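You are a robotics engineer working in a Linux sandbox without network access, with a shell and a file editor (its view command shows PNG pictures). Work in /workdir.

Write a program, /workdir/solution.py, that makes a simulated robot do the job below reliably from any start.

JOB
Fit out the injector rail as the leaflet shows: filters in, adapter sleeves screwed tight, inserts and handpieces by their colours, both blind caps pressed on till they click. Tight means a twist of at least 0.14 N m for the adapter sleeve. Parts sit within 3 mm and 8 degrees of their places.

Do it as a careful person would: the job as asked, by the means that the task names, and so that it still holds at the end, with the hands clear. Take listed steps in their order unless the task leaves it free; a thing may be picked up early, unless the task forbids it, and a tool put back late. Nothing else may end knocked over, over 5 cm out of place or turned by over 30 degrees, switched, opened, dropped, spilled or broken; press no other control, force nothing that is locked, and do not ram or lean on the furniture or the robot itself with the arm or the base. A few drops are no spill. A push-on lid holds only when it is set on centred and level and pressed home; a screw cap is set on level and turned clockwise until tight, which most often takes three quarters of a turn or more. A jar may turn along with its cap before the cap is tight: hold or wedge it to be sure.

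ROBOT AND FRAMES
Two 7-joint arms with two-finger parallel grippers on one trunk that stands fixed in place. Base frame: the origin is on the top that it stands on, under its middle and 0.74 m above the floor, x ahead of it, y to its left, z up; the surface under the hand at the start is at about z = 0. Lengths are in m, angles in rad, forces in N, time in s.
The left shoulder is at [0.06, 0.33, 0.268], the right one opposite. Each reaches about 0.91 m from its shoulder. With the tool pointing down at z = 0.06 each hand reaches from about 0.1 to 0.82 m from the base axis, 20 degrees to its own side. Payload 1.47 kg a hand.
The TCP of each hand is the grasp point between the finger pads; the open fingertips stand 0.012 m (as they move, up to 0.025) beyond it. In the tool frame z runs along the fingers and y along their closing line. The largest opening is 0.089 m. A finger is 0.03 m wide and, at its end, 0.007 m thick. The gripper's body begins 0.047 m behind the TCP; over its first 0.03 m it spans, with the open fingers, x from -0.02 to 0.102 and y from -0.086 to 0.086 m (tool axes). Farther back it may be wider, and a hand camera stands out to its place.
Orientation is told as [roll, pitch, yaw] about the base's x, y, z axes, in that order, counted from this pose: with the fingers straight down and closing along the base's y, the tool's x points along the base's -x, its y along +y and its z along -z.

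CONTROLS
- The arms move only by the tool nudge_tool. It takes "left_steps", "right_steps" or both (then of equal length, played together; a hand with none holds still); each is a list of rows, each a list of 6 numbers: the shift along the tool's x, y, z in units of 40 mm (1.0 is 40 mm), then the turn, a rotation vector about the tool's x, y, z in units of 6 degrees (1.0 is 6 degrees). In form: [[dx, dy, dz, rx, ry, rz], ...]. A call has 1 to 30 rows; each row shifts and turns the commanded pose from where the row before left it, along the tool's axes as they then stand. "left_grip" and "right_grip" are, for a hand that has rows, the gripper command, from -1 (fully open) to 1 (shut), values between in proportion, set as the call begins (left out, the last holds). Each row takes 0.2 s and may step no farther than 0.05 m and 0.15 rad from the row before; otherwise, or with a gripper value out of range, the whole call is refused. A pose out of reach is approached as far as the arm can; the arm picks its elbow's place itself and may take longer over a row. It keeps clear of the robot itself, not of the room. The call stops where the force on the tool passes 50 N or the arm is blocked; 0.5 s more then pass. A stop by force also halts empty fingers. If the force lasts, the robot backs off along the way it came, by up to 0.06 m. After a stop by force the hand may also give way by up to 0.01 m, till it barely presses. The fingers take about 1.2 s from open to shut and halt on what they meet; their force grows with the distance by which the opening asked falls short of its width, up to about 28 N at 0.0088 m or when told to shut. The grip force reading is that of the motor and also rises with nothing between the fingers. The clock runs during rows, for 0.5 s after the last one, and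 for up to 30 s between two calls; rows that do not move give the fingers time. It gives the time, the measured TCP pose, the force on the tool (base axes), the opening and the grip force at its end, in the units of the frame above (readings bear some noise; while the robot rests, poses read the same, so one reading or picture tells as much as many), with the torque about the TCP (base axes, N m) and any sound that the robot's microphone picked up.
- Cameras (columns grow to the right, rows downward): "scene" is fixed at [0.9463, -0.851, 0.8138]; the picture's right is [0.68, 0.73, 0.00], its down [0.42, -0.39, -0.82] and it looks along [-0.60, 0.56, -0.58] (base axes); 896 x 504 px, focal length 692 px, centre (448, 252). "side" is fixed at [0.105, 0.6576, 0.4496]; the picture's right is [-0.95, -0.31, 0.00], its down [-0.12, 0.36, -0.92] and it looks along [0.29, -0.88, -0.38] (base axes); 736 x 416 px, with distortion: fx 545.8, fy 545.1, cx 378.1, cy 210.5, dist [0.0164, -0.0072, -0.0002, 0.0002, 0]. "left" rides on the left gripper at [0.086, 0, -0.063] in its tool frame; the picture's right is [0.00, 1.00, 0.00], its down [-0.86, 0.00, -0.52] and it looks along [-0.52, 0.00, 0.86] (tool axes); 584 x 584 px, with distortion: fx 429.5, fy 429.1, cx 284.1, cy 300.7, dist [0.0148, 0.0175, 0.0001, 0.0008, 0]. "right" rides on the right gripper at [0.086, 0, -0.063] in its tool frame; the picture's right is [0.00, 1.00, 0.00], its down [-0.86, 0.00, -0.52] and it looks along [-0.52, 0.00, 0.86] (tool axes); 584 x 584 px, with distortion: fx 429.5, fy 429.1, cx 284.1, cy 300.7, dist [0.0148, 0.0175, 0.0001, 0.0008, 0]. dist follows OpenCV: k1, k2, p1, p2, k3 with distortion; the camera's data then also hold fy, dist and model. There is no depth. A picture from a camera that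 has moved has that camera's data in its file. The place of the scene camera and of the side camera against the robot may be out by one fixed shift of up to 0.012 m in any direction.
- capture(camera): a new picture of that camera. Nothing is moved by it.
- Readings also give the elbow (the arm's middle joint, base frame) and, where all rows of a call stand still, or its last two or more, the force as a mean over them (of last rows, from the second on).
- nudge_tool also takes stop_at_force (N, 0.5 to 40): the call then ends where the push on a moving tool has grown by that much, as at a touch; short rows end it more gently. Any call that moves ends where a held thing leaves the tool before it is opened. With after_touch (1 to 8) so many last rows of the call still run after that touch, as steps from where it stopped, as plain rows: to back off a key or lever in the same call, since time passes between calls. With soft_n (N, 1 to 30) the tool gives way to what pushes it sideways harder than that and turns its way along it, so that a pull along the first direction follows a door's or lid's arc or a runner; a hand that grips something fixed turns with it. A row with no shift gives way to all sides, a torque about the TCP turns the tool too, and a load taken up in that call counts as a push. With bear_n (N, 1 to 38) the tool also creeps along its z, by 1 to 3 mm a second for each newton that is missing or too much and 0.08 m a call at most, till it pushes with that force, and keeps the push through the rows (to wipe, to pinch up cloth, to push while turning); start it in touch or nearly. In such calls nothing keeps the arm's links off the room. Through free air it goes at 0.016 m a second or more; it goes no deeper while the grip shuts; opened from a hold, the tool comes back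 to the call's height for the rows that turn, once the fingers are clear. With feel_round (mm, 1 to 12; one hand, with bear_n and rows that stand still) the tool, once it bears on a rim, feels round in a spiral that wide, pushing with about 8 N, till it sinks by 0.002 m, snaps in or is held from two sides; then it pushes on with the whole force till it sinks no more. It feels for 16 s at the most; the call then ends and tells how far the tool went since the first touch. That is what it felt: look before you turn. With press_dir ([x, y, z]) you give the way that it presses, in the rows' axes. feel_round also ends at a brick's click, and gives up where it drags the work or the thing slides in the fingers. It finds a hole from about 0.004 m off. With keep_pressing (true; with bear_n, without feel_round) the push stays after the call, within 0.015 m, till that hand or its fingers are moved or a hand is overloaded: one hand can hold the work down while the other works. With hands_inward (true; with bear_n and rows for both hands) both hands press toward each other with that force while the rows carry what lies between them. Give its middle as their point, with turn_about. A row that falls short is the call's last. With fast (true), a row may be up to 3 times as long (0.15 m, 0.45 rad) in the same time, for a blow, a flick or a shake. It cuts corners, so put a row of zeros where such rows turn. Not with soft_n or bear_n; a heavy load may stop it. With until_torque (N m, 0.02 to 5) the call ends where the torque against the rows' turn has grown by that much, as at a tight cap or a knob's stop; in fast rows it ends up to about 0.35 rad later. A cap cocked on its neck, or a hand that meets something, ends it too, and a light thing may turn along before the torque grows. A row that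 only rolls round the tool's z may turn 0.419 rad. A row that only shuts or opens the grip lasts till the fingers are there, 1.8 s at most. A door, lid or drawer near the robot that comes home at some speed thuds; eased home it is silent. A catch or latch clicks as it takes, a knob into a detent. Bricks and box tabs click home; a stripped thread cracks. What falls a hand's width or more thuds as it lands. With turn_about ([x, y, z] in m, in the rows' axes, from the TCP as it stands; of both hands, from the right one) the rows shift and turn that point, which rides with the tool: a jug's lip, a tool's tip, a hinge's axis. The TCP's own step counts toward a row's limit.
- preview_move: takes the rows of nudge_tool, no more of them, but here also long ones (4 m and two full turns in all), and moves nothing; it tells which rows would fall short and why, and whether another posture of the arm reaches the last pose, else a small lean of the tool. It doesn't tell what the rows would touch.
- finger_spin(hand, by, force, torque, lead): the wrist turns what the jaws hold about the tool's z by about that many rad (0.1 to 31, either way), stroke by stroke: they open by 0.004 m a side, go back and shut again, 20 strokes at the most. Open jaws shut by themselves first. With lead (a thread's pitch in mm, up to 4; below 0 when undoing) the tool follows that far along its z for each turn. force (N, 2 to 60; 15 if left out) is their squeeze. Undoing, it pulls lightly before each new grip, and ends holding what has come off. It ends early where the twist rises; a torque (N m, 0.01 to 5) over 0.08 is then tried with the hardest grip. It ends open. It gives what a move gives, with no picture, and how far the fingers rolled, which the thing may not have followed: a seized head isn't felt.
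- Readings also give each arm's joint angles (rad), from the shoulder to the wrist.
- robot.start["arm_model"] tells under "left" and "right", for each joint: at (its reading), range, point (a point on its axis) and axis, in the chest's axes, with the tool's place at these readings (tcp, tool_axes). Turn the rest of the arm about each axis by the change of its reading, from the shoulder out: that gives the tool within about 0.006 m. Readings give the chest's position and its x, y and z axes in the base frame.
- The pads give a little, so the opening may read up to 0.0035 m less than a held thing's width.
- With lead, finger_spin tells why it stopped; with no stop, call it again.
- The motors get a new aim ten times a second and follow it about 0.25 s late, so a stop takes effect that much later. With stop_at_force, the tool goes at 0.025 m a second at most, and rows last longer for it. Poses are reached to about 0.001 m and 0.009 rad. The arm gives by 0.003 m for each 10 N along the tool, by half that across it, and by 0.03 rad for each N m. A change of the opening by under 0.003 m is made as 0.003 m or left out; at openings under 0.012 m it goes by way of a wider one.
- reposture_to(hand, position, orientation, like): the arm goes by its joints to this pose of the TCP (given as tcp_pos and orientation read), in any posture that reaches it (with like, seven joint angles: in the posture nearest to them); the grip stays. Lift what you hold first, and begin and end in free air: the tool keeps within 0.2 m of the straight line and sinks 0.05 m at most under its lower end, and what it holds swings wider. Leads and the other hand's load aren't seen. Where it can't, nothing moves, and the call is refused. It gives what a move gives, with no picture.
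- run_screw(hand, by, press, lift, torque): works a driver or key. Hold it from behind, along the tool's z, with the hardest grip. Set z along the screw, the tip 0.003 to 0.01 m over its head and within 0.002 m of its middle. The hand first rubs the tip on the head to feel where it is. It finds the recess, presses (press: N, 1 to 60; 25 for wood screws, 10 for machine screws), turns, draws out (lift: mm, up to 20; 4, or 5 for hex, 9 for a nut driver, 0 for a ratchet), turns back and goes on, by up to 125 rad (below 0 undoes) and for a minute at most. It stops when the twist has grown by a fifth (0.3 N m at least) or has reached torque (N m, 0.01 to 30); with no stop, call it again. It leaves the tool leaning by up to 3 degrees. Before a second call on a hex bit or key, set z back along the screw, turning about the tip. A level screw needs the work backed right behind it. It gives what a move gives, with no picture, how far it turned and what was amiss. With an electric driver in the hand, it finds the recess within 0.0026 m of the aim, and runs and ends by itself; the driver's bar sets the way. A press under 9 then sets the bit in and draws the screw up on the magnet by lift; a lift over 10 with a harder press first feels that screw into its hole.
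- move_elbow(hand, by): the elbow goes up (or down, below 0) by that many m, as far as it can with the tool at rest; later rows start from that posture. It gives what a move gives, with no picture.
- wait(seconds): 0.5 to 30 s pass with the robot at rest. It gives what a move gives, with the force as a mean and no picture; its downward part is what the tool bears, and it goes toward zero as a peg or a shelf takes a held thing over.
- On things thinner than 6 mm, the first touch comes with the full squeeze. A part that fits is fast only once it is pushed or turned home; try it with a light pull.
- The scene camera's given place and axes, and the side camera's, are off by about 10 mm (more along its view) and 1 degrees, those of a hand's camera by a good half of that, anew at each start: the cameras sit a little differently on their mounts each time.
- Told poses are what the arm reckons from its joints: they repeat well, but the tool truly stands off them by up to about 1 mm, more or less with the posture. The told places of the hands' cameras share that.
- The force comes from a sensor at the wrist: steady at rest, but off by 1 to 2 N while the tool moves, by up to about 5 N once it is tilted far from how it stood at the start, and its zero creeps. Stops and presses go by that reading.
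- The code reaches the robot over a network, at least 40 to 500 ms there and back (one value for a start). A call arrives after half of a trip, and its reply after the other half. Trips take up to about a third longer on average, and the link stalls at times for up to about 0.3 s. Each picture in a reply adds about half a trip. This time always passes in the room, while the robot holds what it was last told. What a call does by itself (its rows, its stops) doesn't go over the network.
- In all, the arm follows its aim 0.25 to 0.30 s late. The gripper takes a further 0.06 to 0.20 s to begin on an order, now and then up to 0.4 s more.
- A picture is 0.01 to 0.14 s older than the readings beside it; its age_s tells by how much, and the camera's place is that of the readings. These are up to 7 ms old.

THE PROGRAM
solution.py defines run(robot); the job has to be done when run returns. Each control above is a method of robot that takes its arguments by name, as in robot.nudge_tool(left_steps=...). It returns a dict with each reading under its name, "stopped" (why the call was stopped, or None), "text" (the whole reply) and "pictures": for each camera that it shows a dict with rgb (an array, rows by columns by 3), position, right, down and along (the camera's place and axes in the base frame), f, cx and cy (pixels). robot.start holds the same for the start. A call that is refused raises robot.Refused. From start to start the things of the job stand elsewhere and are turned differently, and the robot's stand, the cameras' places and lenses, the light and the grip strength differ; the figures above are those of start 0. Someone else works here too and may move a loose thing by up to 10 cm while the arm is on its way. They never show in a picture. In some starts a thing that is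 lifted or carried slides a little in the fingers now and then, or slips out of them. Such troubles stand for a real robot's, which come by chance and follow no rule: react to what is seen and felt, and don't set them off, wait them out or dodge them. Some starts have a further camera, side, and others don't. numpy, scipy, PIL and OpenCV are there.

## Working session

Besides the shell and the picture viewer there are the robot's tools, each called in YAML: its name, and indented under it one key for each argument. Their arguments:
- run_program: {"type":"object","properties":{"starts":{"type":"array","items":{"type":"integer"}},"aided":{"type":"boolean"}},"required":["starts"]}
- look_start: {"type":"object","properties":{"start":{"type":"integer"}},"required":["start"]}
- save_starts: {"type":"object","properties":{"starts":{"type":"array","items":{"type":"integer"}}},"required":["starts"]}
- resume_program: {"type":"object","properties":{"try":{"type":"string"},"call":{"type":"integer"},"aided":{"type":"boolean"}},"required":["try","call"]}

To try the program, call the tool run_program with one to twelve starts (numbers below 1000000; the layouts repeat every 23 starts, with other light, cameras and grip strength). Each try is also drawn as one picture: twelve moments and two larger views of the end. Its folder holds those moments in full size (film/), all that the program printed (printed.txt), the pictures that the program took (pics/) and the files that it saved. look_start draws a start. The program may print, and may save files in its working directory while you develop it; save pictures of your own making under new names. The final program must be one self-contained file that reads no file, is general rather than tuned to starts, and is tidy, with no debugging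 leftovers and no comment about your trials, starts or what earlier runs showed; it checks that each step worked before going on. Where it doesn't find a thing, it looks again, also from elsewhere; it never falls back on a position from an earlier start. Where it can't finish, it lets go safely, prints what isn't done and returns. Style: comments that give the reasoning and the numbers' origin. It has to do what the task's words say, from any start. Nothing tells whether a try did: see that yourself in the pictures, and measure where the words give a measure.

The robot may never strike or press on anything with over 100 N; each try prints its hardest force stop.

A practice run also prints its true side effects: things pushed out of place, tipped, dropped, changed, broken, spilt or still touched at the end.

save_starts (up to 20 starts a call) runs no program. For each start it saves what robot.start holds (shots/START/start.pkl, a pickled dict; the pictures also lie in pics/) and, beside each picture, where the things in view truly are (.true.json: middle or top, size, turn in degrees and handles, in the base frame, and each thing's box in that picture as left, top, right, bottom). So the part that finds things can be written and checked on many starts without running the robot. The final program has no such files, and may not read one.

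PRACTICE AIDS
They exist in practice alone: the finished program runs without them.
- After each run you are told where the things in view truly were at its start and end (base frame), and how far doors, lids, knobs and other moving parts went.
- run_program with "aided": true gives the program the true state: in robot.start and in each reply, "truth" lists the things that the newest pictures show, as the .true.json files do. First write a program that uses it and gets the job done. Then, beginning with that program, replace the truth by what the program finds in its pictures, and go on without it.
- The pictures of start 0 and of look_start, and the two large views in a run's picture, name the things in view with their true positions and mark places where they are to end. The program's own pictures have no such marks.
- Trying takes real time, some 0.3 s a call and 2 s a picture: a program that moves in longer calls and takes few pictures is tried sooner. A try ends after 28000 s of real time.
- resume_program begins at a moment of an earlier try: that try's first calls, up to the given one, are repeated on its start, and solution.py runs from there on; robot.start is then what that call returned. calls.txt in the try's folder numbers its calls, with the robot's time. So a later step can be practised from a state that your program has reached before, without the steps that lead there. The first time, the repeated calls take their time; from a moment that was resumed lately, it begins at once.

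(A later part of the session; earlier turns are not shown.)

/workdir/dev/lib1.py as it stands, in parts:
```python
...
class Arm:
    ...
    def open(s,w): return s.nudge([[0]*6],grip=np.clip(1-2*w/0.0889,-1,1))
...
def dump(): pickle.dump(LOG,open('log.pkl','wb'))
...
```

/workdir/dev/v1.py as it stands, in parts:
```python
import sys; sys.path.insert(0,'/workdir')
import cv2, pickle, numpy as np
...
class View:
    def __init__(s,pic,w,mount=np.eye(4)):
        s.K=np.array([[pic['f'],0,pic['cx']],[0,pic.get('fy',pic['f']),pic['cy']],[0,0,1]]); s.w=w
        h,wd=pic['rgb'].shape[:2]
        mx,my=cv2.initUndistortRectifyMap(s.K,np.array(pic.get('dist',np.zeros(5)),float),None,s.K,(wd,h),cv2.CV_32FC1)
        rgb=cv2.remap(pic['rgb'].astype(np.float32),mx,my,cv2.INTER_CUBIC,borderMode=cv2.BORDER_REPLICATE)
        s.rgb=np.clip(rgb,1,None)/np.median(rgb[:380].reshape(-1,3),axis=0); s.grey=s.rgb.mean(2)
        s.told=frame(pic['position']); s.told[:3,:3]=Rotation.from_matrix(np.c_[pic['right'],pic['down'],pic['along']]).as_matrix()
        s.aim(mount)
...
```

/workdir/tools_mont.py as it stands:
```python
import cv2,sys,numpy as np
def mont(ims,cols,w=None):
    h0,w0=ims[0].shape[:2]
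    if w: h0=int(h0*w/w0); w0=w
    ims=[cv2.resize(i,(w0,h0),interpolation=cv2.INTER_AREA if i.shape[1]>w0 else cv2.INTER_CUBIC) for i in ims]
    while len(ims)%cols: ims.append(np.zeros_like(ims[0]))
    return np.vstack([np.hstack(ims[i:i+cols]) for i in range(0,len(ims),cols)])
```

```bash
cd /workdir && cat > src/a_head.py <<'E'
"""Fits out the injector rail as its leaflet shows.

Everything is found with the two hand cameras. Each camera is first calibrated against its own
fingers, then the bench is surveyed from above, and the parts go on in the leaflet's order: filters,
sleeves, blind caps, inserts, handpieces. Each part is looked at again just before it is taken,
measured in the fingers, lowered by touch, and checked afterwards.

Lengths are in m, angles in rad, forces in N. A pose is a 4 x 4 matrix. A part's own frame has its
origin in the middle of its underside and z up along its axis.
"""
from dataclasses import dataclass, field

import cv2
import numpy as np
from numpy.linalg import inv, norm
from scipy import ndimage
from scipy.optimize import least_squares
from scipy.spatial import ConvexHull
from scipy.spatial.transform import Rotation

UP = np.array([0.0, 0.0, 1.0])


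def frame(shift=(0, 0, 0), turn=(0, 0, 0)):
    """The pose with this origin and this rotation vector."""
    pose = np.eye(4)
    pose[:3, :3] = cv2.Rodrigues(np.array(turn, float))[0]
    pose[:3, 3] = shift
    return pose


def apply(pose, points):
    return np.asarray(points) @ pose[:3, :3].T + pose[:3, 3]


def circle(radius, z=0.0, count=40):
    angle = np.arange(count) * 2 * np.pi / count
    return np.c_[radius * np.cos(angle), radius * np.sin(angle), np.full(count, z)]


def grid(*axes):
    return np.stack(np.meshgrid(*axes, indexing="ij"), -1).reshape(-1, len(axes))


# The hand camera in the tool frame, as the robot's description gives it (tilted by 31.16 degrees).
CAMERA = frame([0.086, 0, -0.063], [0, -np.radians(31.16), 0]) @ frame(turn=[0, 0, np.pi / 2])


def tip_depth(width):
    """How far the fingertips stand beyond the TCP: 0.012 when open, on links 0.055 long."""
    return np.sqrt(0.055 ** 2 - (width / 2 - 0.009) ** 2) - 0.030
E
cat > dev/v2.py <<'E'
import sys; sys.path.insert(0,'/workdir')
exec(open('/workdir/src/a_head.py').read())
import pickle
from tools_mont import mont
np.set_printoptions(precision=4, suppress=True, linewidth=170)
def load(p): return pickle.load(open(p,'rb'))
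def strokes(lines,step=0.002):
    pts,tan=[],[]
    for a,b in np.array(lines,float):
        n=max(2,int(norm(b-a)/step)); pts.append(a+(b-a)*np.linspace(0.15,0.85,n)[:,None]); tan.append(np.tile((b-a)/norm(b-a),(n,1)))
    return np.vstack(pts),np.vstack(tan)
def finger_outline(w):
    y,z=w/2,tip_depth(w)-0.0025
    L=[((0.016,y+0.002,z),(0.016,y+0.0069,z)),((0.016,y+0.0069,z),(0.016,y+0.0069,z-0.014)),((0.0145,y,z+0.0012),(-0.0145,y,z+0.0012)),((-0.0145,y,z+0.0012),(-0.0145,y,z-0.03))]
    if w<0.05: L+=[((0.0082,y+0.0095,z-0.0092),(0.0082,y+0.0138,z-0.0092)),((0.0082,y+0.0138,z-0.0092),(0.0082,y+0.0138,z-0.027))]
    return strokes(np.concatenate([L,np.multiply(L,[1,-1,1])]),0.0015)
def turned_outline(body,rims,belts,eye):
    ring=lambda r,z:(circle(r,z),np.cross(UP,circle(1.0)))
    parts=[]
    if body:
        edge=[ring(r,z) for r,z in body]; far=norm(eye[:2])
        for (r,z0),(r1,z1) in zip(body,body[1:]):
            if r==r1 and far>r:
                for a in np.arctan2(eye[1],eye[0])+np.arccos(r/far)*np.array([-1,1]):
                    edge.append(strokes([[(r*np.cos(a),r*np.sin(a),z) for z in (z0,z1)]],0.003))
        p,t=map(np.vstack,zip(*edge)); axes=np.linalg.svd([eye])[2]; c=(p-eye)@axes.T; flat=c[:,1:]/c[:,:1]
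        eq=ConvexHull(flat).equations; on=(flat@eq[:,:2].T+eq[:,2]).max(1)>-1e-4; parts.append((p[on],t[on]))
    if eye[2]>0: parts+=[ring(r,z) for r,z in rims]
    for r,z in belts:
        p,t=ring(r,z); on=(p[:,:2]@eye[:2])>0.25*r*norm(eye[:2]); parts.append((p[on],t[on]))
    return tuple(map(np.vstack,zip(*parts)))
class View:
    def __init__(s,pic,hand,w,mount):
        s.K=np.array([[pic['f'],0,pic['cx']],[0,pic.get('fy',pic['f']),pic['cy']],[0,0,1]]); s.w=w; s.hand=hand
        s.size=np.array(pic['rgb'].shape[1::-1])
        mx,my=cv2.initUndistortRectifyMap(s.K,np.array(pic.get('dist',np.zeros(5)),float),None,s.K,tuple(map(int,s.size)),cv2.CV_32FC1)
        rgb=cv2.remap(pic['rgb'].astype(np.float32),mx,my,cv2.INTER_CUBIC,borderMode=cv2.BORDER_REPLICATE)
        s.rgb=np.clip(rgb,1,None)/np.median(rgb[:380].reshape(-1,3),axis=0); s.grey=s.rgb.mean(2)
        sm=cv2.GaussianBlur(s.rgb,(0,0),0.7); d=(cv2.Sobel(sm,-1,1,0)+1j*cv2.Sobel(sm,-1,0,1))/8
        s.grain=((d*d).mean(2)/((abs(d)**2).mean(2)+0.025**2)).astype(np.complex64)
        s.aim(mount)
    def aim(s,mount):
        s.mount=mount; s.pose=s.hand@mount; s.pos=s.pose[:3,3]; s.from_base=inv(s.pose); s.from_tool=inv(mount)
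        m=np.zeros(s.size[::-1],np.uint8); m[3:-3,3:-3]=1; y,z=s.w/2,tip_depth(s.w)
        for sg in (-1,1):
            for box in ([(x,y+dy,zz) for x in(-.016,.016) for dy in(0,.007) for zz in(z-.0015,-.04)],[(x,y+dy,zz) for x in(-.012,.011) for dy,zz in((0,z-.011),(.0145,z-.011),(0,-.045))],[(x,y+dy,zz) for x in(-.012,.016) for dy,zz in((0,z-.035),(.02,z-.035),(.055,-.045),(0,-.045))]):
                h=cv2.convexHull(s.pixels(apply(s.from_tool,np.multiply(box,[1,sg,1]))).astype(np.int32)); cv2.fillConvexPoly(m,h,0)
        s.clear=cv2.erode(m,np.ones((5,5)))
    def pixels(s,c): 
        u=c@s.K.T; return u[...,:2]/np.maximum(u[...,2:],1e-3)
    def project(s,X): return s.pixels(apply(s.from_base,X))
    def sample(s,img,u):
        ij=np.clip(np.rint(u),0,s.size-1).astype(int); return img[ij[...,1],ij[...,0]]
    def on_plane(s,uv,z):
        r=np.c_[uv,np.ones(len(uv))]@inv(s.K).T@s.pose[:3,:3].T
        return s.pos+r*((z-s.pos[2])/r[:,2])[:,None]
    def trace(s,pose,p,t):
        u=s.pixels(apply(pose,p)); d=s.pixels(apply(pose,p+1e-4*t))-u; d/=norm(d,axis=1)[:,None]+1e-12
        return u,np.c_[-d[:,1],d[:,0]]
    def support(s,u,n,blur):
        g=cv2.GaussianBlur(s.grain.view(np.float32).reshape(*s.grain.shape,2),(0,0),blur)
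        return (s.sample(g,u)*np.c_[n[:,0]**2-n[:,1]**2,2*n[:,0]*n[:,1]]).sum(-1)
    def rings(s,z,r0,r1,centre,half,least=0.25,eps=0.03):
        px=(s.pos[2]-z)/s.K[0,0]; res=max(0.0004,0.75*px)
        N=int(2*half/res)+1; o=np.array(centre[:2])-half
        H=s.K@s.from_base[:3]@np.array([[res,0,o[0]],[0,res,o[1]],[0,0,z],[0,0,1]])
        g=cv2.warpPerspective(s.rgb,H,(N,N),flags=cv2.INTER_LINEAR|cv2.WARP_INVERSE_MAP,borderMode=cv2.BORDER_REPLICATE)
        g=cv2.GaussianBlur(g,(0,0),0.5*px/res)
        dx,dy=cv2.Sobel(g,-1,1,0)*(px/res/8),cv2.Sobel(g,-1,0,1)*(px/res/8); xx,yy,xy=(dx*dx).mean(2),(dy*dy).mean(2),(dx*dy).mean(2); tot=xx+yy+eps**2
        n=int(r1/res)+2; Y,X=np.mgrid[-n:n+1,-n:n+1]*res; rr=np.hypot(X,Y)
        w=np.clip((rr-r0)/res+.5,0,1)*np.clip((r1-rr)/res+.5,0,1); w/=w.sum(); a=2*np.arctan2(Y,X)
        resp=cv2.filter2D((xx-yy)/tot,-1,w*np.cos(a))+cv2.filter2D(2*xy/tot,-1,w*np.sin(a))
        peaks=np.argwhere((resp>=cv2.dilate(resp,np.ones((n,n))))&(resp>least)); out=[]
        for i,j in peaks:
            if min(i,j)<3 or max(i,j)>=len(resp)-3: continue
            p=np.clip(resp[i-3:i+4,j-3:j+4]-0.85*resp[i,j],0,None); c=np.array(ndimage.center_of_mass(p))-3
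            X=np.r_[o+res*np.array([j+c[1],i+c[0]]),z]
            if s.sample(s.clear,s.project(X+circle(r1))).mean()>0.8: out.append((float(resp[i,j]),X))
        return sorted(out,key=lambda a:-a[0])
    def edges(s,u,n,reach):
        st=np.arange(-reach-2,reach+2.01,0.5); t=np.c_[n[:,1],-n[:,0]]
        P=(u[:,None]+st[None,:,None]*n[:,None])
        prof=sum(cv2.remap(s.rgb,(P+k*t[:,None]).astype(np.float32),None,cv2.INTER_LINEAR,borderMode=cv2.BORDER_REPLICATE) for k in(-1.5,0,1.5))/3
        g=2*ndimage.gaussian_filter1d(prof,1.4,axis=1,order=1); g=np.sqrt((g**2).mean(2))
        peak=g[:,4:-4]*((g[:,4:-4]>=g[:,3:-5])&(g[:,4:-4]>=g[:,5:-3]))
        k=np.argmax(peak*np.exp(-0.5*(st[4:-4]/reach)**2),axis=1); i=np.arange(len(u))
        a,b,c=g[i,k+3],g[i,k+4],g[i,k+5]; off=st[k+4]+0.5*np.clip(0.5*(a-c)/(a-2*b+c-1e-9),-1,1)
        return off, peak[i,k]*((u>4).all(1)&(u<s.size-5).all(1))
    def show(s,pts=(),scale=1,col=(0,0,255),im=None):
        if im is None: im=cv2.resize(np.clip(s.rgb[...,::-1]*150,0,255).astype(np.uint8),None,fx=scale,fy=scale,interpolation=cv2.INTER_CUBIC)
        for p in pts:
            if np.all(np.abs(p)<2000): cv2.circle(im,(int((p[0]+.5)*scale*16-8),int((p[1]+.5)*scale*16-8)),12,col,-1,cv2.LINE_AA,4)
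        return im
def calibrate(V):
    shifts=grid(np.arange(-.012,.0121,.0012),np.arange(-.012,.0121,.0012),np.arange(-.03,.031,.003)); score=0
    for v in V:
        p,t=finger_outline(v.w); p,t=p[::3],t[::3]; _,n=v.trace(inv(CAMERA),p,t)
        score=score+v.support(v.pixels(apply(inv(CAMERA),p)-shifts[:,None]),n,3).mean(1)
    x=np.r_[shifts[score.argmax()],0,0,0]
    for reach in (6,4,2,2):
        M=[]
        for v in V:
            p,t=finger_outline(v.w); u,n=v.trace(inv(CAMERA@frame(x[:3],x[3:])),p,t); off,st=v.edges(u,n,reach); ok=st>0.05; M.append((v,p[ok],(u+off[:,None]*n)[ok],n[ok]))
        def f(x):
            m=inv(CAMERA@frame(x[:3],x[3:])); return np.concatenate([((v.pixels(apply(m,p))-q)*n).sum(1)/0.3 for v,p,q,n in M]+[x[3:]/0.01])
        r=least_squares(f,x,loss='cauchy',x_scale=1e-3); x=r.x
    return x,np.median(abs(r.fun))*0.3
def views_of(L,side,names=None,mount=CAMERA):
    L=[l for l in L if l['side']==side]; rot=lambda p:Rotation.from_matrix(np.c_[p['right'],p['down'],p['along']]).as_matrix()@CAMERA[:3,:3].T
    off=np.median([rot(l['pic']).T@(l['pic']['position']-l['p']) for l in L],0); out=[]
    for l in L:
        if names and l['name'] not in names: continue
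        h=np.eye(4); h[:3,:3]=rot(l['pic']); h[:3,3]=l['pic']['position']-h[:3,:3]@off
        v=View(l['pic'],h,l['w'],mount); v.l=l; out.append(v)
    return out
E
cd dev && cat > t4.py <<'E'
from v2 import *
import time
print(CAMERA)
ref=load('/workdir/tmp/cal1.pkl')[0]; out={}
for s in (0,1,2,3,5,7,10,13,15,19,22):
    L=load(f'/workdir/runs/009_start{s}/log.pkl' if s else '/workdir/runs/006_start0/log.pkl')
    for side in ('left','right'):
        V=views_of(L,side,['calib','finger']); t=time.time(); x,r=calibrate(V); out[s,side]=x
        print(s,side,np.round(x*1e3,1),round(r,2),np.round((x-ref[s,side][:6])*1e3,1) if (s,side) in ref else '',round(time.time()-t,2))
pickle.dump(out,open('/workdir/tmp/cal2.pkl','wb'))
for v in V: v.aim(CAMERA@frame(x[:3],x[3:]))
cv2.imwrite('/workdir/tmp/m0.png',mont([(v.show()*(0.6+0.4*v.clear[...,None])+(1-v.clear[...,None])*np.array([0,0,60])).astype(np.uint8)[300:] for v in V],2))
E
python3 t4.py
```

```text
[[ 0.     -0.8557 -0.5174  0.086 ]
 [ 1.      0.      0.      0.    ]
 [ 0.     -0.5174  0.8557 -0.063 ]
 [ 0.      0.      0.      1.    ]]
0 left [-4.  -0.2  1.4  0.2 -2.  -4.1] 0.17  0.15
0 right [ -4.8   0.6   1.9 -13.4  -5.7  -1.5] 0.17  0.13
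1 left [-0.1  1.3 -5.5 -5.3 -5.2  1. ] 0.09 [-0.   0.6 -0.   5.6  0.2 -0.1] 0.13
1 right [ 1.5  3.8 -0.4 -0.4  7.1  2.9] 0.08 [ 0.1  0.   0.1  0.5 -1.1  0.3] 0.12
2 left [-1.3  0.3  3.5 -8.  -5.4  9.7] 0.11 [-0.2 -0.2  0.2 -1.8  1.3 -0.2] 0.12
2 right [-1.8 -0.1 -6.3  0.7  0.4 16.2] 0.17 [-0.1 -0.4  0.3 -3.3  0.9 -0.4] 0.12
3 left [ 1.7  3.1 14.1  1.4  3.3 -8.6] 0.12 [-0.  -0.1  0.2 -0.8  0.5 -0.1] 0.14
3 right [  1.9   2.1 -13.8  -8.1  -4.6   4. ] 0.1 [ 0.1 -0.1  0.2 -1.2 -0.4  0.2] 0.12
5 left [-2.5  0.1  2.2  4.  -2.8  7.8] 0.14 [-0.  -0.3  0.2 -2.7  0.2 -0.1] 0.13
5 right [ 4.1  1.3  9.4 -1.  -0.2  1.4] 0.18 [ 0.1  0.3  0.   3.  -0.9  0.1] 0.13
7 left [-0.3  1.1 -7.8 19.6 -6.1 -4.5] 0.15 [ 0.1  1.3 -0.3 11.9 -0.7 -0.1] 0.12
7 right [-0.1 -1.4 -6.7 11.2 -6.7 -5.8] 0.14 [ 0.3  1.2 -0.3 10.9 -2.3  0.5] 0.12
10 left [  3.2  -1.3  -2.3 -13.4   5.7  -2. ] 0.26 [ -0.4  -1.4   0.7 -12.4   3.4  -0.9] 0.12
10 right [ -3.7  -3.   -0.2 -10.    2.8   1.4] 0.27 [  0.1  -1.3   0.7 -12.2  -0.6  -0.3] 0.14
13 left [  4.5   2.3   8.  -12.2   3.4  -2.6] 0.14 [-0.1 -0.   0.1 -0.2  1.  -0.2] 0.12
13 right [ 3.3  0.6 19.8 13.1  2.9  3.6] 0.15 [ 0.2  0.1  0.1  1.3 -1.5  0.3] 0.12
15 left [ 4.5  2.4  6.1  0.8  8.7 -2.9] 0.11 [ 0.   0.3  0.1  3.2 -0.4 -0.1] 0.12
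15 right [ 4.2  4.4  1.3 -0.8 -4.8 -2.4] 0.11 [ 0.1  0.1  0.1  1.3 -1.2  0.2] 0.12
19 left [  3.8   2.7   1.  -11.4   0.2 -13.8] 0.13 [-0.3 -0.3  0.2 -2.3  2.3 -0.3] 0.13
19 right [ 2.5  6.7  2.4  2.5 -2.5  8.3] 0.14 [ 0.3  0.   0.1  0.1 -2.8  0.6] 0.12
22 left [-0.5 -3.5 -3.  -3.4  7.2 -0.8] 0.13 [-0.1 -0.3  0.3 -2.4  0.5  0.1] 0.12
22 right [ -4.4  -9.9 -13.6  12.5  -7.3  -0.2] 0.12  0.13
```

View /workdir/tmp/m0.png

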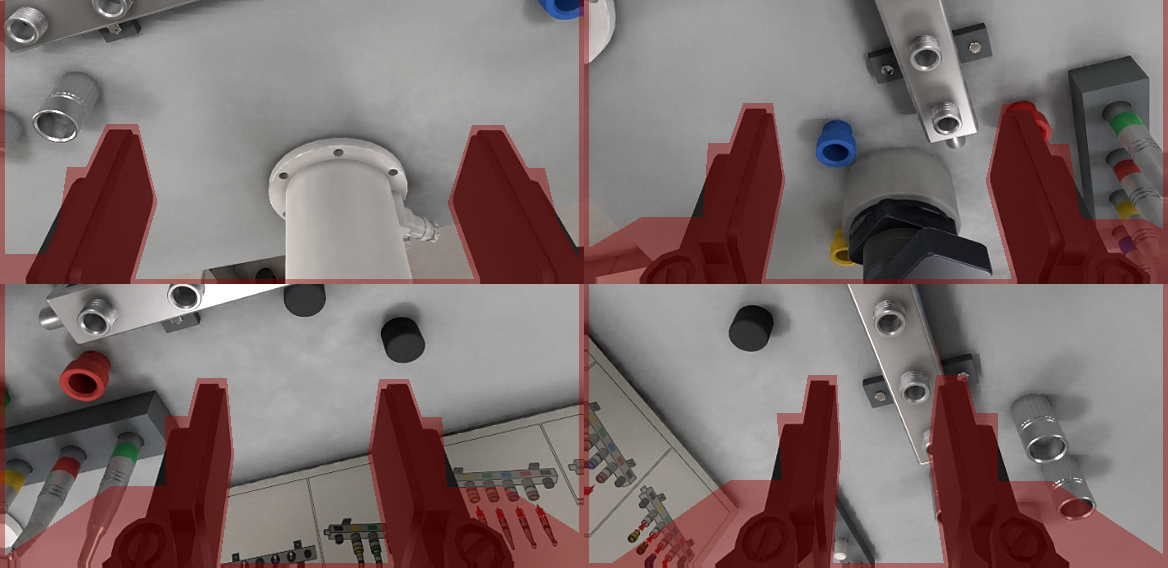

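```bash
cd /workdir/dev && cat > t5.py <<'E'
from v2 import *
ref=load('/workdir/tmp/cal1.pkl')[0]; cal=load('/workdir/tmp/cal2.pkl')
for s in (1,2,3,5,7,10,13,15,19):
    L=load(f'/workdir/runs/009_start{s}/log.pkl')
    for side in ('left','right'):
        V=views_of(L,side,['calib','finger']); x=cal[s,side]; M=[]
        for v in V:
            p,t=finger_outline(v.w); u,n=v.trace(inv(CAMERA@frame(x[:3],x[3:])),p,t); off,st=v.edges(u,n,2); ok=st>0.05
            sg=np.sign(v.sample(v.grey,u+3*n)-v.sample(v.grey,u-3*n)); M.append((v,p[ok],(u+off[:,None]*n)[ok],(n*sg[:,None])[ok]))
        o=[]
        for use in ((1,0),(0,1),(1,1)):
            def f(x):
                m=inv(CAMERA@frame(x[:3],x[3:6])); return np.concatenate([(((v.pixels(apply(m,p+use[0]*x[6]*np.sign(p)*[0,1,0]))-q)*n).sum(1)+use[1]*x[7]*1e3)/0.3 for v,p,q,n in M]+[x[3:]/0.01])
            r=least_squares(f,np.r_[x,0,0],loss='cauchy',x_scale=1e-3); o.append(f"{np.round((r.x[3:6]-ref[s,side][3:6])*1e3,1)} {np.round(r.x[6:]*1e3,2)} {np.median(abs(r.fun))*0.3:.2f}")
        print(s,side[0],[v.w for v in V],' | '.join(o))
E
python3 t5.py
```

```text
1 l [0.0887, 0.0648, 0.0449, 0.0299] [ 6.1  0.2 -0.2] [0.05 0.  ] 0.09 | [ 2.9  0.5 -0.2] [ 0.   -0.11] 0.08 | [ 3.5  0.4 -0.2] [ 0.02 -0.09] 0.08
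1 r [0.0887, 0.0648, 0.0449, 0.0299] [ 0.5 -1.1  0.3] [0. 0.] 0.08 | [ 1.  -1.1  0.3] [-0.    0.02] 0.07 | [ 1.4 -1.1  0.3] [0.01 0.04] 0.07
2 l [0.0889, 0.0649, 0.0449, 0.0299] [-1.3  0.9 -0.2] [0.08 0.  ] 0.09 | [-2.7  1.3 -0.2] [ 0.   -0.04] 0.11 | [ 0.9  0.7 -0.3] [0.11 0.09] 0.08
2 r [0.0889, 0.0649, 0.0449, 0.0299] [-2.7  0.9 -0.2] [0.06 0.  ] 0.16 | [-1.6  0.8 -0.3] [0.   0.05] 0.18 | [ 2.5  0.4 -0. ] [0.13 0.18] 0.15
3 l [0.0887, 0.0648, 0.0448, 0.03] [-0.9  0.5 -0. ] [-0.02  0.  ] 0.13 | [-0.2  0.5 -0.1] [0.   0.05] 0.12 | [-0.5  0.5 -0.1] [-0.01  0.03] 0.12
3 r [0.0887, 0.0648, 0.0448, 0.03] [-1.4 -0.4  0.3] [-0.03  0.  ] 0.09 | [ 0.9 -0.7  0.3] [0.   0.09] 0.09 | [ 1.  -0.7  0.3] [0.   0.09] 0.09
5 l [0.0889, 0.065, 0.0448, 0.03] [-2.1  0.1 -0.2] [0.03 0.  ] 0.14 | [-1.7  0.2 -0.2] [0.   0.04] 0.14 | [ 1.3 -0.1 -0.2] [0.08 0.14] 0.13
5 r [0.0889, 0.065, 0.0448, 0.03] [ 2.6 -0.8  0. ] [0.1 0. ] 0.16 | [-0.4 -1.1  0.1] [ 0.   -0.19] 0.15 | [ 1.1 -1.1  0.2] [ 0.06 -0.12] 0.15
7 l [0.0887, 0.0648, 0.045, 0.0301] [11.5 -0.3 -0.2] [-0.04  0.  ] 0.14 | [ 9.4 -0.3 -0.3] [ 0.   -0.09] 0.15 | [ 1.7  0.9 -0.4] [-0.17 -0.31] 0.10
7 r [0.0887, 0.0648, 0.045, 0.0301] [10.3 -2.3  0.5] [-0.06  0.  ] 0.12 | [ 9.7 -2.4  0.5] [ 0.   -0.06] 0.14 | [ 3.4 -2.3  0.5] [-0.15 -0.25] 0.08
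10 l [0.089, 0.0646, 0.0448, 0.0301] [-12.2   3.4  -0.9] [0.01 0.  ] 0.25 | [-13.4   3.1  -0.8] [-0.   -0.05] 0.25 | [-14.7   2.8  -0.8] [-0.03 -0.09] 0.25
10 r [0.089, 0.0646, 0.0448, 0.0301] [-9.9 -0.4 -0.4] [0.03 0.  ] 0.29 | [-13.8  -0.4  -0.3] [-0.   -0.05] 0.27 | [-8.6 -0.4 -0.4] [0.04 0.02] 0.28
13 l [0.0887, 0.0648, 0.0447, 0.03] [-0.2  1.  -0.2] [0.01 0.  ] 0.14 | [ 0.1  1.  -0.2] [0.   0.01] 0.13 | [ 0.7  0.8 -0.1] [0.02 0.04] 0.14
13 r [0.0887, 0.0648, 0.0447, 0.03] [ 1.3 -1.5  0.3] [-0.  0.] 0.15 | [ 0.6 -1.5  0.2] [ 0.   -0.09] 0.16 | [ 0.1 -1.4  0.2] [-0.03 -0.13] 0.15
15 l [0.0887, 0.0649, 0.0449, 0.0299] [ 3.2 -0.5 -0.1] [0.04 0.  ] 0.11 | [ 1.3  0.3 -0.3] [ 0.   -0.11] 0.11 | [ 1.3  0.3 -0.3] [ 0.  -0.1] 0.11
15 r [0.0887, 0.0649, 0.0449, 0.0299] [ 1.3 -1.2  0.2] [0.01 0.  ] 0.11 | [ 1.4 -1.2  0.2] [0.   0.01] 0.11 | [ 1.9 -1.2  0.2] [0.02 0.03] 0.11
19 l [0.0888, 0.0648, 0.0448, 0.03] [-2.1  2.1 -0.3] [0.01 0.  ] 0.13 | [-2.1  2.3 -0.3] [0.   0.01] 0.12 | [-1.2  2.  -0.3] [0.03 0.04] 0.13
19 r [0.0888, 0.0648, 0.0448, 0.03] [ 0.6 -2.7  0.5] [0.05 0.  ] 0.13 | [-1.1 -3.   0.6] [ 0.   -0.06] 0.14 | [ 0.5 -2.7  0.5] [ 0.05 -0.01] 0.13
```

```bash
cd /workdir/dev && cat >> v2.py <<'E'
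def ports(x): return apply(frame([x[0],x[1],0],[0,0,x[2]]),[[0,0.06*(2.5-k),0.0455] for k in range(6)])
def joint(V,S,x,rail):
    obs=[];M=[]
    for v in S:
        v.aim(CAMERA@frame(x[:3],x[3:6]))
        for j,p in enumerate(ports(rail)):
            if not v.sample(v.clear,v.project(p)) or v.project(p)[1]>370: continue
            c=v.rings(0.0455,0.006,0.0098,p,0.02,0.35)
            if c: obs.append((v,j,v.project(c[0][1])))
    for v in V:
        p,t=finger_outline(v.w); u,n=v.trace(inv(CAMERA@frame(x[:3],x[3:6])),p,t); off,st=v.edges(u,n,2); ok=st>0.05; M.append((v,p[ok],(u+off[:,None]*n)[ok],n[ok]))
    def f(x):
        m=CAMERA@frame(x[:3],x[3:6]); P=ports(x[6:9])+x[9]*UP
        return np.concatenate([((v.pixels(apply(inv(m),p))-q)*n).sum(1)/1.0 for v,p,q,n in M]+[(v.pixels(apply(inv(v.hand@m),P[j]))-u)/0.5 for v,j,u in obs]+[[x[9]/0.0006]])
    return least_squares(f,np.r_[x[:6],rail,0],loss='soft_l1',x_scale=1e-3).x
E
cat > t6.py <<'E'
from v2 import *
cal=load('/workdir/tmp/cal2.pkl'); L=load('/workdir/runs/006_start0/log.pkl'); MM={}
for side in ('left','right'):
    x=joint(views_of(L,side,['finger']),views_of(L,side,['rail','survey']),cal[0,side],[0.265,-0.139,0]); print(x*1e3); MM[side]=CAMERA@frame(x[:3],x[3:6])
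out={(0,s):m for s,m in MM.items()}
for s in (1,2,3,5,7,10,13,15,19,22):
    L=load(f'/workdir/runs/009_start{s}/log.pkl')
    for side in ('left','right'):
        V=views_of(L,side,['calib']); x=joint(V,V,cal[s,side],[0.265,-0.139,0] if s!=22 else [0.23,0.138,-np.pi/4]); out[s,side]=CAMERA@frame(x[:3],x[3:6]); print(s,side,np.round(x*1e3,1))
pickle.dump(out,open('/workdir/tmp/mounts.pkl','wb'))
# side-on unrolled views: project pictures on the vertical plane through each part's axis, with a mm grid
A={}
for r in ('007','008'):
    L=load(f'/workdir/runs/{r}_start0/log.pkl')
    for side in {l['side'] for l in L}:
        for v in views_of(L,side,None,MM[side]): A[r,[i for i,l in enumerate(L) if l is v.l][0]]=v
def fit(name,items,P,build):
    names=list(P); x=np.r_[list(P.values()),np.concatenate([c[:2] for _,c in items])]; x0=x.copy(); n0=len(P)
    def pose(x,k): return frame([*x[n0+2*k:][:2],items[k][1][2]])
    for reach in (5,3,2,1.5):
        M=[]
        for k,(v,_) in enumerate(items):
            eye=apply(inv(pose(x,k)),v.pos); sh=build(dict(zip(names,x))); p,t=turned_outline(*sh,eye)
            # linear dependence of the points on the shape numbers
            allc=np.array(sh[0]+sh[1]+sh[2]); idx=np.argmin(abs(norm(p[:,:2],axis=1)[:,None]-allc[:,0])*50+abs(p[:,2:]-allc[:,1]),1); dz=p[:,2]-allc[idx,1]; un=p[:,:2]/norm(p[:,:2],axis=1)[:,None]
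            u,n=v.trace(v.from_base@pose(x,k),p,t); off,st=v.edges(u,n,reach); ok=(st>0.03)&(v.sample(v.clear,u)>0); M.append((idx[ok],dz[ok],un[ok],(u+off[:,None]*n)[ok],n[ok]))
        def f(x):
            sh=build(dict(zip(names,x))); c=np.array(sh[0]+sh[1]+sh[2])
            return np.concatenate([((items[k][0].project(apply(pose(x,k),np.c_[un*c[idx,:1],c[idx,1]+dz]))-q)*n).sum(1)/0.4 for k,(idx,dz,un,q,n) in enumerate(M)]+[(x-x0)[:n0]/0.001,(x-x0)[n0:]/0.0003])
        r=least_squares(f,x,loss='cauchy',x_scale=1e-3); x=r.x
    print(name,{k:round(v*1e3,2) for k,v in zip(names,x.tolist())},np.round((x-x0)[n0:]*1e3,1),round(np.median(abs(r.fun))*.4,2))
    ims=[]
    for k,(v,c) in enumerate(items[:3]):
        p,t=turned_outline(*build(dict(zip(names,x))),apply(inv(pose(x,k)),v.pos)); u=v.project(apply(pose(x,k),p)); im=v.show(u,4); ims.append(cv2.getRectSubPix(im,(400,400),tuple(map(float,u.mean(0)*4))))
    return ims
ims=[]
ims+=fit('filter',[(A['007',i],(0.395,y,0.004)) for i in (0,6,12,18) for y in [min((.069,.113,.157,.201),key=lambda y:abs(y-A['007',i].hand[1,3]))]],dict(r=.006,z0=.008,z1=.023,rt=.005,zt=.024),lambda p:([(p['r'],p['z0']),(p['r'],p['z1']),(p['rt'],p['zt'])],[(p['rt'],p['zt'])],[]))
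ims+=fit('sleeve',[(A['008',0],(.184,.025,0)),(A['008',4],(.259,.065,0)),(A['007',24],(*np.round(A['007',24].l['cp'][:2],3),0)),(A['007',30],(*np.round(A['007',30].l['cp'][:2],3),0))],dict(r=.016,zt=.0425,ri=.0132,zi=.0425,rb=.015),lambda p:([(p['rb'],0),(p['rb'],0.02),(p['r'],0.03),(p['r'],p['zt'])],[(p['ri'],p['zi'])],[]))
ims+=fit('cap',[(A['008',8],(.3614,-.0844,0)),(A['008',13],(.3176,-.1584,0)),(A['008',8],(.3176,-.1584,0)),(A['008',9],(.3176,-.1584,0))],dict(r=.014,z0=0.0,zt=.017,rt=.012,h=.018),lambda p:([(p['r'],p['z0']),(p['r'],p['zt']),(p['rt'],p['h'])],[],[]))
ims+=fit('insert',[(A['008',i],(*c,0)) for i,c in ((18,(.183,-.343)),(23,(.192,-.426)),(28,(.194,-.481)),(33,(.272,-.473)))],dict(r0=.012,z0=0.,r=.016,z1=.016,zt=.026,ri=.01,zi=.025),lambda p:([(p['r0'],p['z0']),(p['r'],p['z1']),(p['r'],p['zt'])],[(p['ri'],p['zi'])],[]))
ims+=fit('hp',[(A['008',i],(.385,y,0.006)) for i,y in ((38,-.389),(39,-.389),(44,-.493),(45,-.493),(50,-.337),(51,-.337),(56,-.441),(57,-.441))],dict(r=.0098,z0=.029,z1=.037),lambda p:([],[],[(p['r'],p['z0']),(p['r'],p['z1'])]))
cv2.imwrite('/workdir/tmp/m0.png',mont(ims,5,360))
E
python3 t6.py
```

```text
[  -3.9167    0.1528    1.323     2.9681   -3.2884   -5.0951  264.7807 -139.224    -1.4643    0.2503]
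[  -4.916     1.6004    1.374    -3.4237   -4.5202   -0.8048  265.1465 -140.6255   -1.2018    0.2984]
1 left [  -0.1    0.8   -5.3  -10.    -4.7    1.1  264.7 -139.7   -2.9    0.7]
1 right [   1.5    3.8   -0.4   -0.4    7.3    2.9  264.7 -140.1    1.8   -0.2]
2 left [  -1.2    0.5    3.5   -6.    -6.3    9.8  264.6 -139.8    1.5    0.1]
2 right [  -1.6    0.5   -6.5    6.    -0.8   16.6  266.1 -138.4   -3.8    0.6]
3 left [   1.7    3.2   14.1    2.2    3.4   -8.5  265.2 -139.8    1.4   -0.1]
3 right [   1.9    2.5  -13.8   -5.3   -5.1    4.   265.  -139.    -1.6    0. ]
5 left [  -2.5    0.3    2.1    6.7   -2.3    7.8  265.2 -140.     1.4    0.3]
5 right [   4.     0.9    9.5   -4.6   -0.     1.5  265.2 -139.5    3.3   -0. ]
7 left [  -0.6   -0.1   -7.4    8.7   -3.9   -5.   264.4 -140.     1.8   -0.1]
7 right [  -0.2   -2.3   -6.3    2.6   -5.3   -5.9  263.9 -139.9   -3.8   -0.7]
10 left [   3.5    0.2   -2.8    0.4    3.    -1.2  264.1 -139.1    1.    -0.7]
10 right [  -3.7   -1.5   -0.7    3.8    3.5    1.5  264.5 -139.1   -0.6    0.1]
13 left [   4.6    2.4    8.   -11.     2.7   -2.5  264.9 -139.9   -0.3   -0.3]
13 right [   3.2    0.6   19.8   12.4    3.9    3.6  265.  -140.1   -2.1    0.1]
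15 left [   4.3    2.1    6.2   -2.4   10.1   -3.1  264.  -140.2    0.1   -0.3]
15 right [   4.1    4.3    1.4   -1.5   -4.2   -2.4  264.3 -139.4    2.7   -0. ]
19 left [   4.     3.     0.9   -8.    -1.3  -13.6  264.8 -139.9    0.5    0. ]
19 right [   2.2    6.9    2.3    4.7   -0.1    8.   264.  -140.5   -2.7   -0.6]
22 left [  -0.4   -3.2   -3.1   -0.5    6.6   -0.9  230.   137.8 -786.6   -0.1]
22 right [  -4.8   -9.2  -13.9   17.9   -4.9   -0.6  230.1  138.1 -785.1    0.3]
filter {'r': 6.08, 'z0': 8.85, 'z1': 21.89, 'rt': 4.94, 'zt': 23.54} [ 0.2  0.6 -0.1  0.6 -0.2  0.4 -0.4  0.2] 0.16
sleeve {'r': 16.03, 'zt': 40.4, 'ri': 13.35, 'zi': 40.81, 'rb': 15.96} [-0.   0.6 -0.1 -0.1 -0.6  1.1 -0.   1.1] 0.35
cap {'r': 13.91, 'z0': 0.53, 'zt': 18.47, 'rt': 12.0, 'h': 18.0} [-0.1 -0.6  0.2 -0.1 -0.1 -0.5  0.  -0.2] 0.1
insert {'r0': 12.31, 'z0': 1.75, 'r': 15.82, 'z1': 15.68, 'zt': 25.87, 'ri': 10.03, 'zi': 24.64} [-0.5 -0.2 -0.1 -0.5 -0.6  0.1  0.4 -0.2] 0.08
hp {'r': 9.94, 'z0': 31.12, 'z1': 31.13} [-0.7  0.1 -0.  -0.3  0.1  0.   0.   0.  -0.2 -0.2  0.  -0.4 -0.1 -0.1 -0.   0.1] 0.12
```

View /workdir/tmp/m0.png

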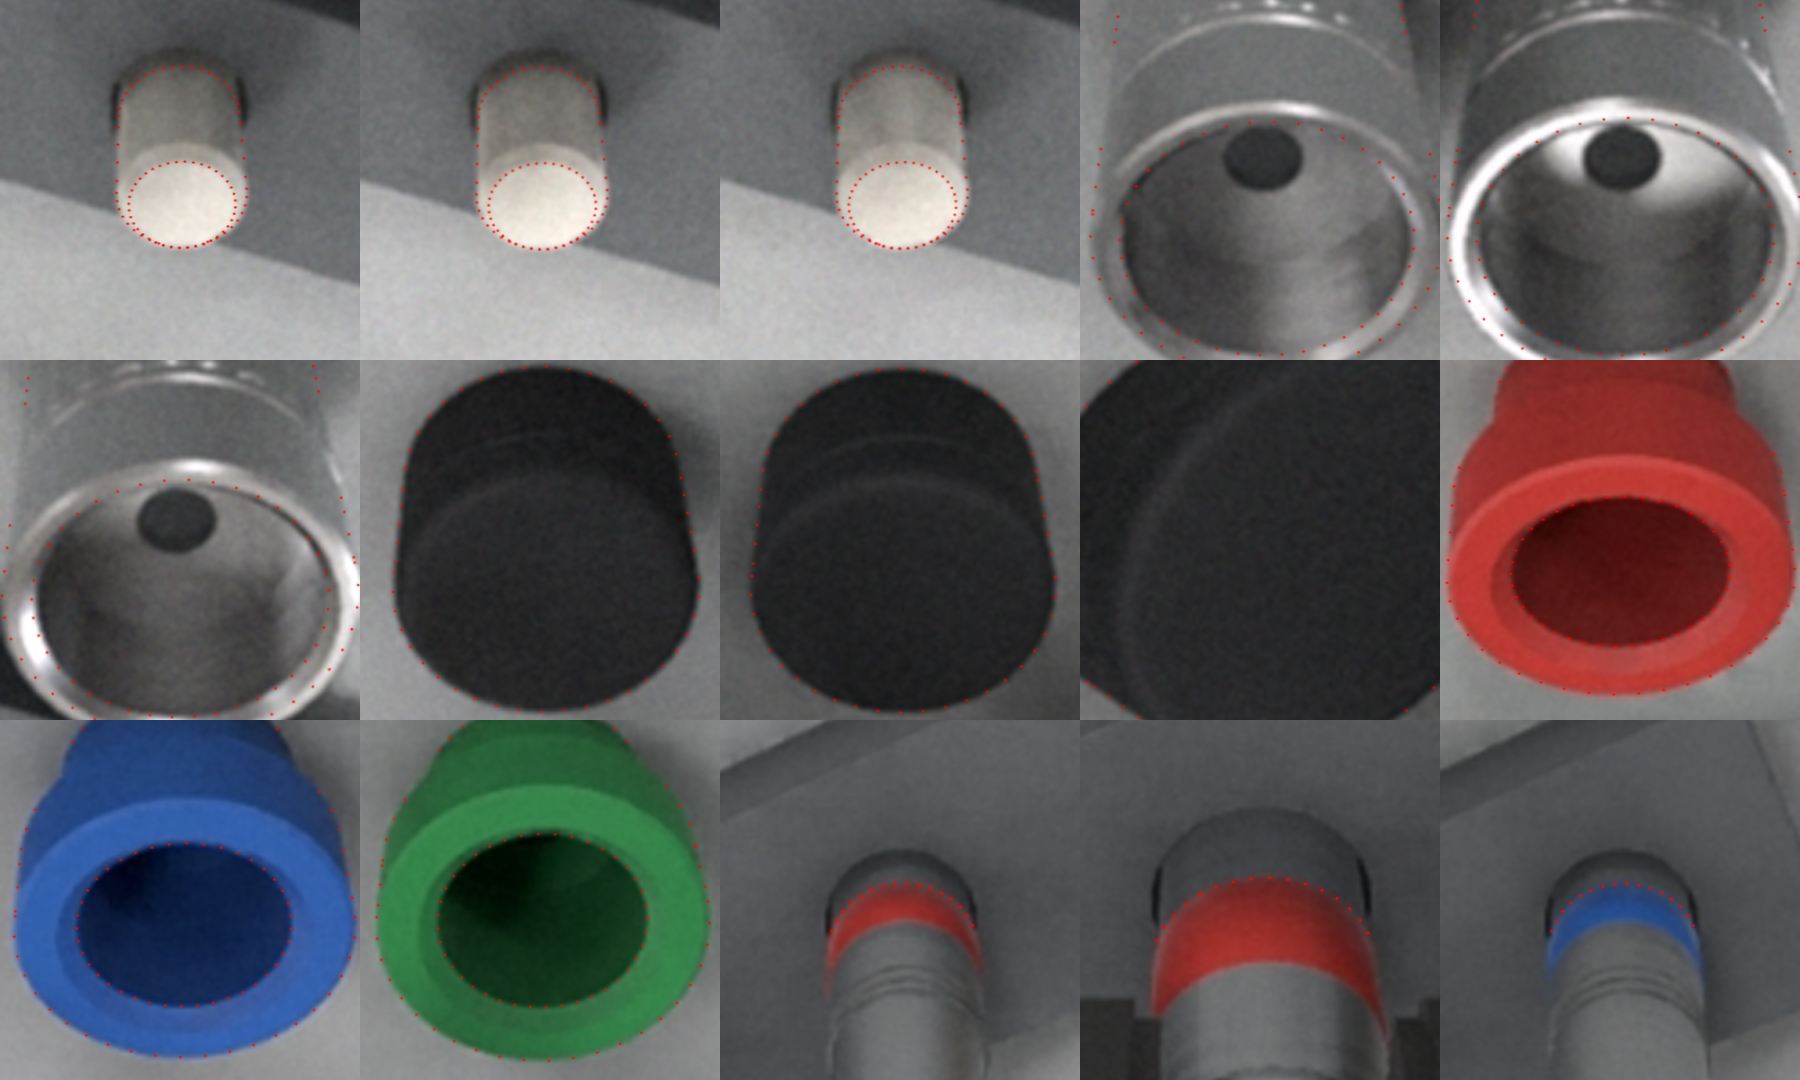

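```bash
cd /workdir/dev && python3 - <<'E'
s=open('t6.py').read()
head=s[s.index('# side-on'):s.index('ims=[]\nims+=')]
open('t7.py','w').write("from v2 import *\nMO=load('/workdir/tmp/mounts.pkl'); MM={s:MO[0,s] for s in('left','right')}\n"+head+'''
S=views_of(load('/workdir/runs/006_start0/log.pkl'),'left',['survey'],MM['left'])
items=[]
for k in (('008',0),('008',4),('007',24),('007',30)):
    v=A[k]; c=v.l['cp']; rays=[]
    for w in S[1:3]+[v]:
        X=w.rings(0.042,0.0128,0.0162,c,0.025)[0]; rays.append((w.pos,(X[1]-w.pos)/norm(X[1]-w.pos))); print(np.round(X[1]*1e3,1),round(X[0],2),end=' ')
    M=sum(np.eye(3)-np.outer(d,d) for o,d in rays); X=np.linalg.solve(M,sum((np.eye(3)-np.outer(d,d))@o for o,d in rays)); print('->',np.round(X*1e3,1)); items.append((v,(X[0],X[1],0)))
fit('sleeve',items,dict(r=.016,zt=.0415,ri=.0133,zi=.042,rb=.0158,z0=0.),lambda p:([(p['rb'],p['z0']),(p['r'],0.03),(p['r'],p['zt'])],[(p['ri'],p['zi'])],[]))
fit('hp',[(A['008',i],(.385,y,0.006)) for i,y in ((38,-.389),(39,-.389),(44,-.493),(45,-.493),(50,-.337),(51,-.337),(56,-.441),(57,-.441))],dict(r=.0098,z0=.031,z1=.041),lambda p:([],[],[(p['r'],p['z0']),(p['r'],p['z1'])]))
def plane(v,o,ex,ey,nx,ny,res):
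    H=v.K@v.from_base[:3]@np.array([np.r_[np.multiply(ex,res),0],np.r_[np.multiply(ey,res),0],np.r_[o,1]]).T
    im=cv2.warpPerspective(v.show(),H,(nx,ny),flags=cv2.INTER_CUBIC|cv2.WARP_INVERSE_MAP); k=int(round(0.02/res)); im[::k,:]=im[::k,:]//2+np.uint8([0,100,100]); im[:,::k]=im[:,::k]//2+np.uint8([0,100,100]); return im
SR=views_of(load('/workdir/runs/006_start0/log.pkl'),'right',['survey'],MM['right'])
ims=[plane(S[2],[0.44,0.24,0.012],[0,-1,0],[-1,0,0],800,300,0.0003333),plane(SR[3],[0.44,-0.28,0.03],[0,-1,0],[-1,0,0],800,300,0.0003333),plane(S[2],[0.32,0.06,0.032],[0,-1,0],[-1,0,0],800,300,0.0003333),plane(SR[3],[0.32,-0.16,0.032],[0,-1,0],[-1,0,0],800,300,0.0003333)]
L=load('/workdir/runs/009_start22/log.pkl'); VL=views_of(L,'left',['survey'],MO[22,'left'])+views_of(L,'right',['survey'],MO[22,'right'])
top=mont(ims,2); bot=mont([v.show() for v in (VL[5],VL[6],VL[7],VL[8],VL[14],VL[15],VL[16],VL[17])],4,400)
print([np.round(v.pos,2) for v in (VL[5],VL[6],VL[7],VL[8],VL[14],VL[15],VL[16],VL[17])])
cv2.imwrite('/workdir/tmp/m0.png',np.vstack([top,bot]))
''')
E
python3 t7.py
```

```text
[183.6  26.4  42. ] 0.56 [184.5  25.8  42. ] 0.61 [184.5  25.2  42. ] 0.47 -> [183.7  26.1  40.5]
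[257.2  65.3  42. ] 0.67 [259.   64.8  42. ] 0.59 [258.5  64.7  42. ] 0.64 -> [258.2  64.9  41.7]
[336.   93.8  42. ] 0.69 [337.9  94.8  42. ] 0.5 [338.1  94.4  42. ] 0.53 -> [337.1  94.1  42.8]
[197.1 113.5  42. ] 0.55 [197.3 114.4  42. ] 0.59 [196.4 113.8  42. ] 0.5 -> [197.  114.   41.4]
sleeve {'r': 15.97, 'zt': 41.99, 'ri': 13.36, 'zi': 40.9, 'rb': 15.98, 'z0': 0.09} [ 0.2 -0.7  0.6 -0.   0.3 -0.1 -0.1 -0.1] 0.28
hp {'r': 9.74, 'z0': 30.7, 'z1': 42.68} [-0.7  0.1 -0.  -0.2 -0.   0.   0.   0.1 -0.2 -0.1  0.1 -0.4 -0.2 -0.1 -0.1  0.1] 0.25
[array([0.14, 0.08, 0.42]), array([0.14, 0.1 , 0.42]), array([-0.12,  0.12,  0.42]), array([-0.1 ,  0.14,  0.42]), array([ 0.15, -0.08,  0.43]), array([ 0.14, -0.09,  0.43]), array([-0.13, -0.12,  0.43]), array([-0.11, -0.15,  0.43])]
```

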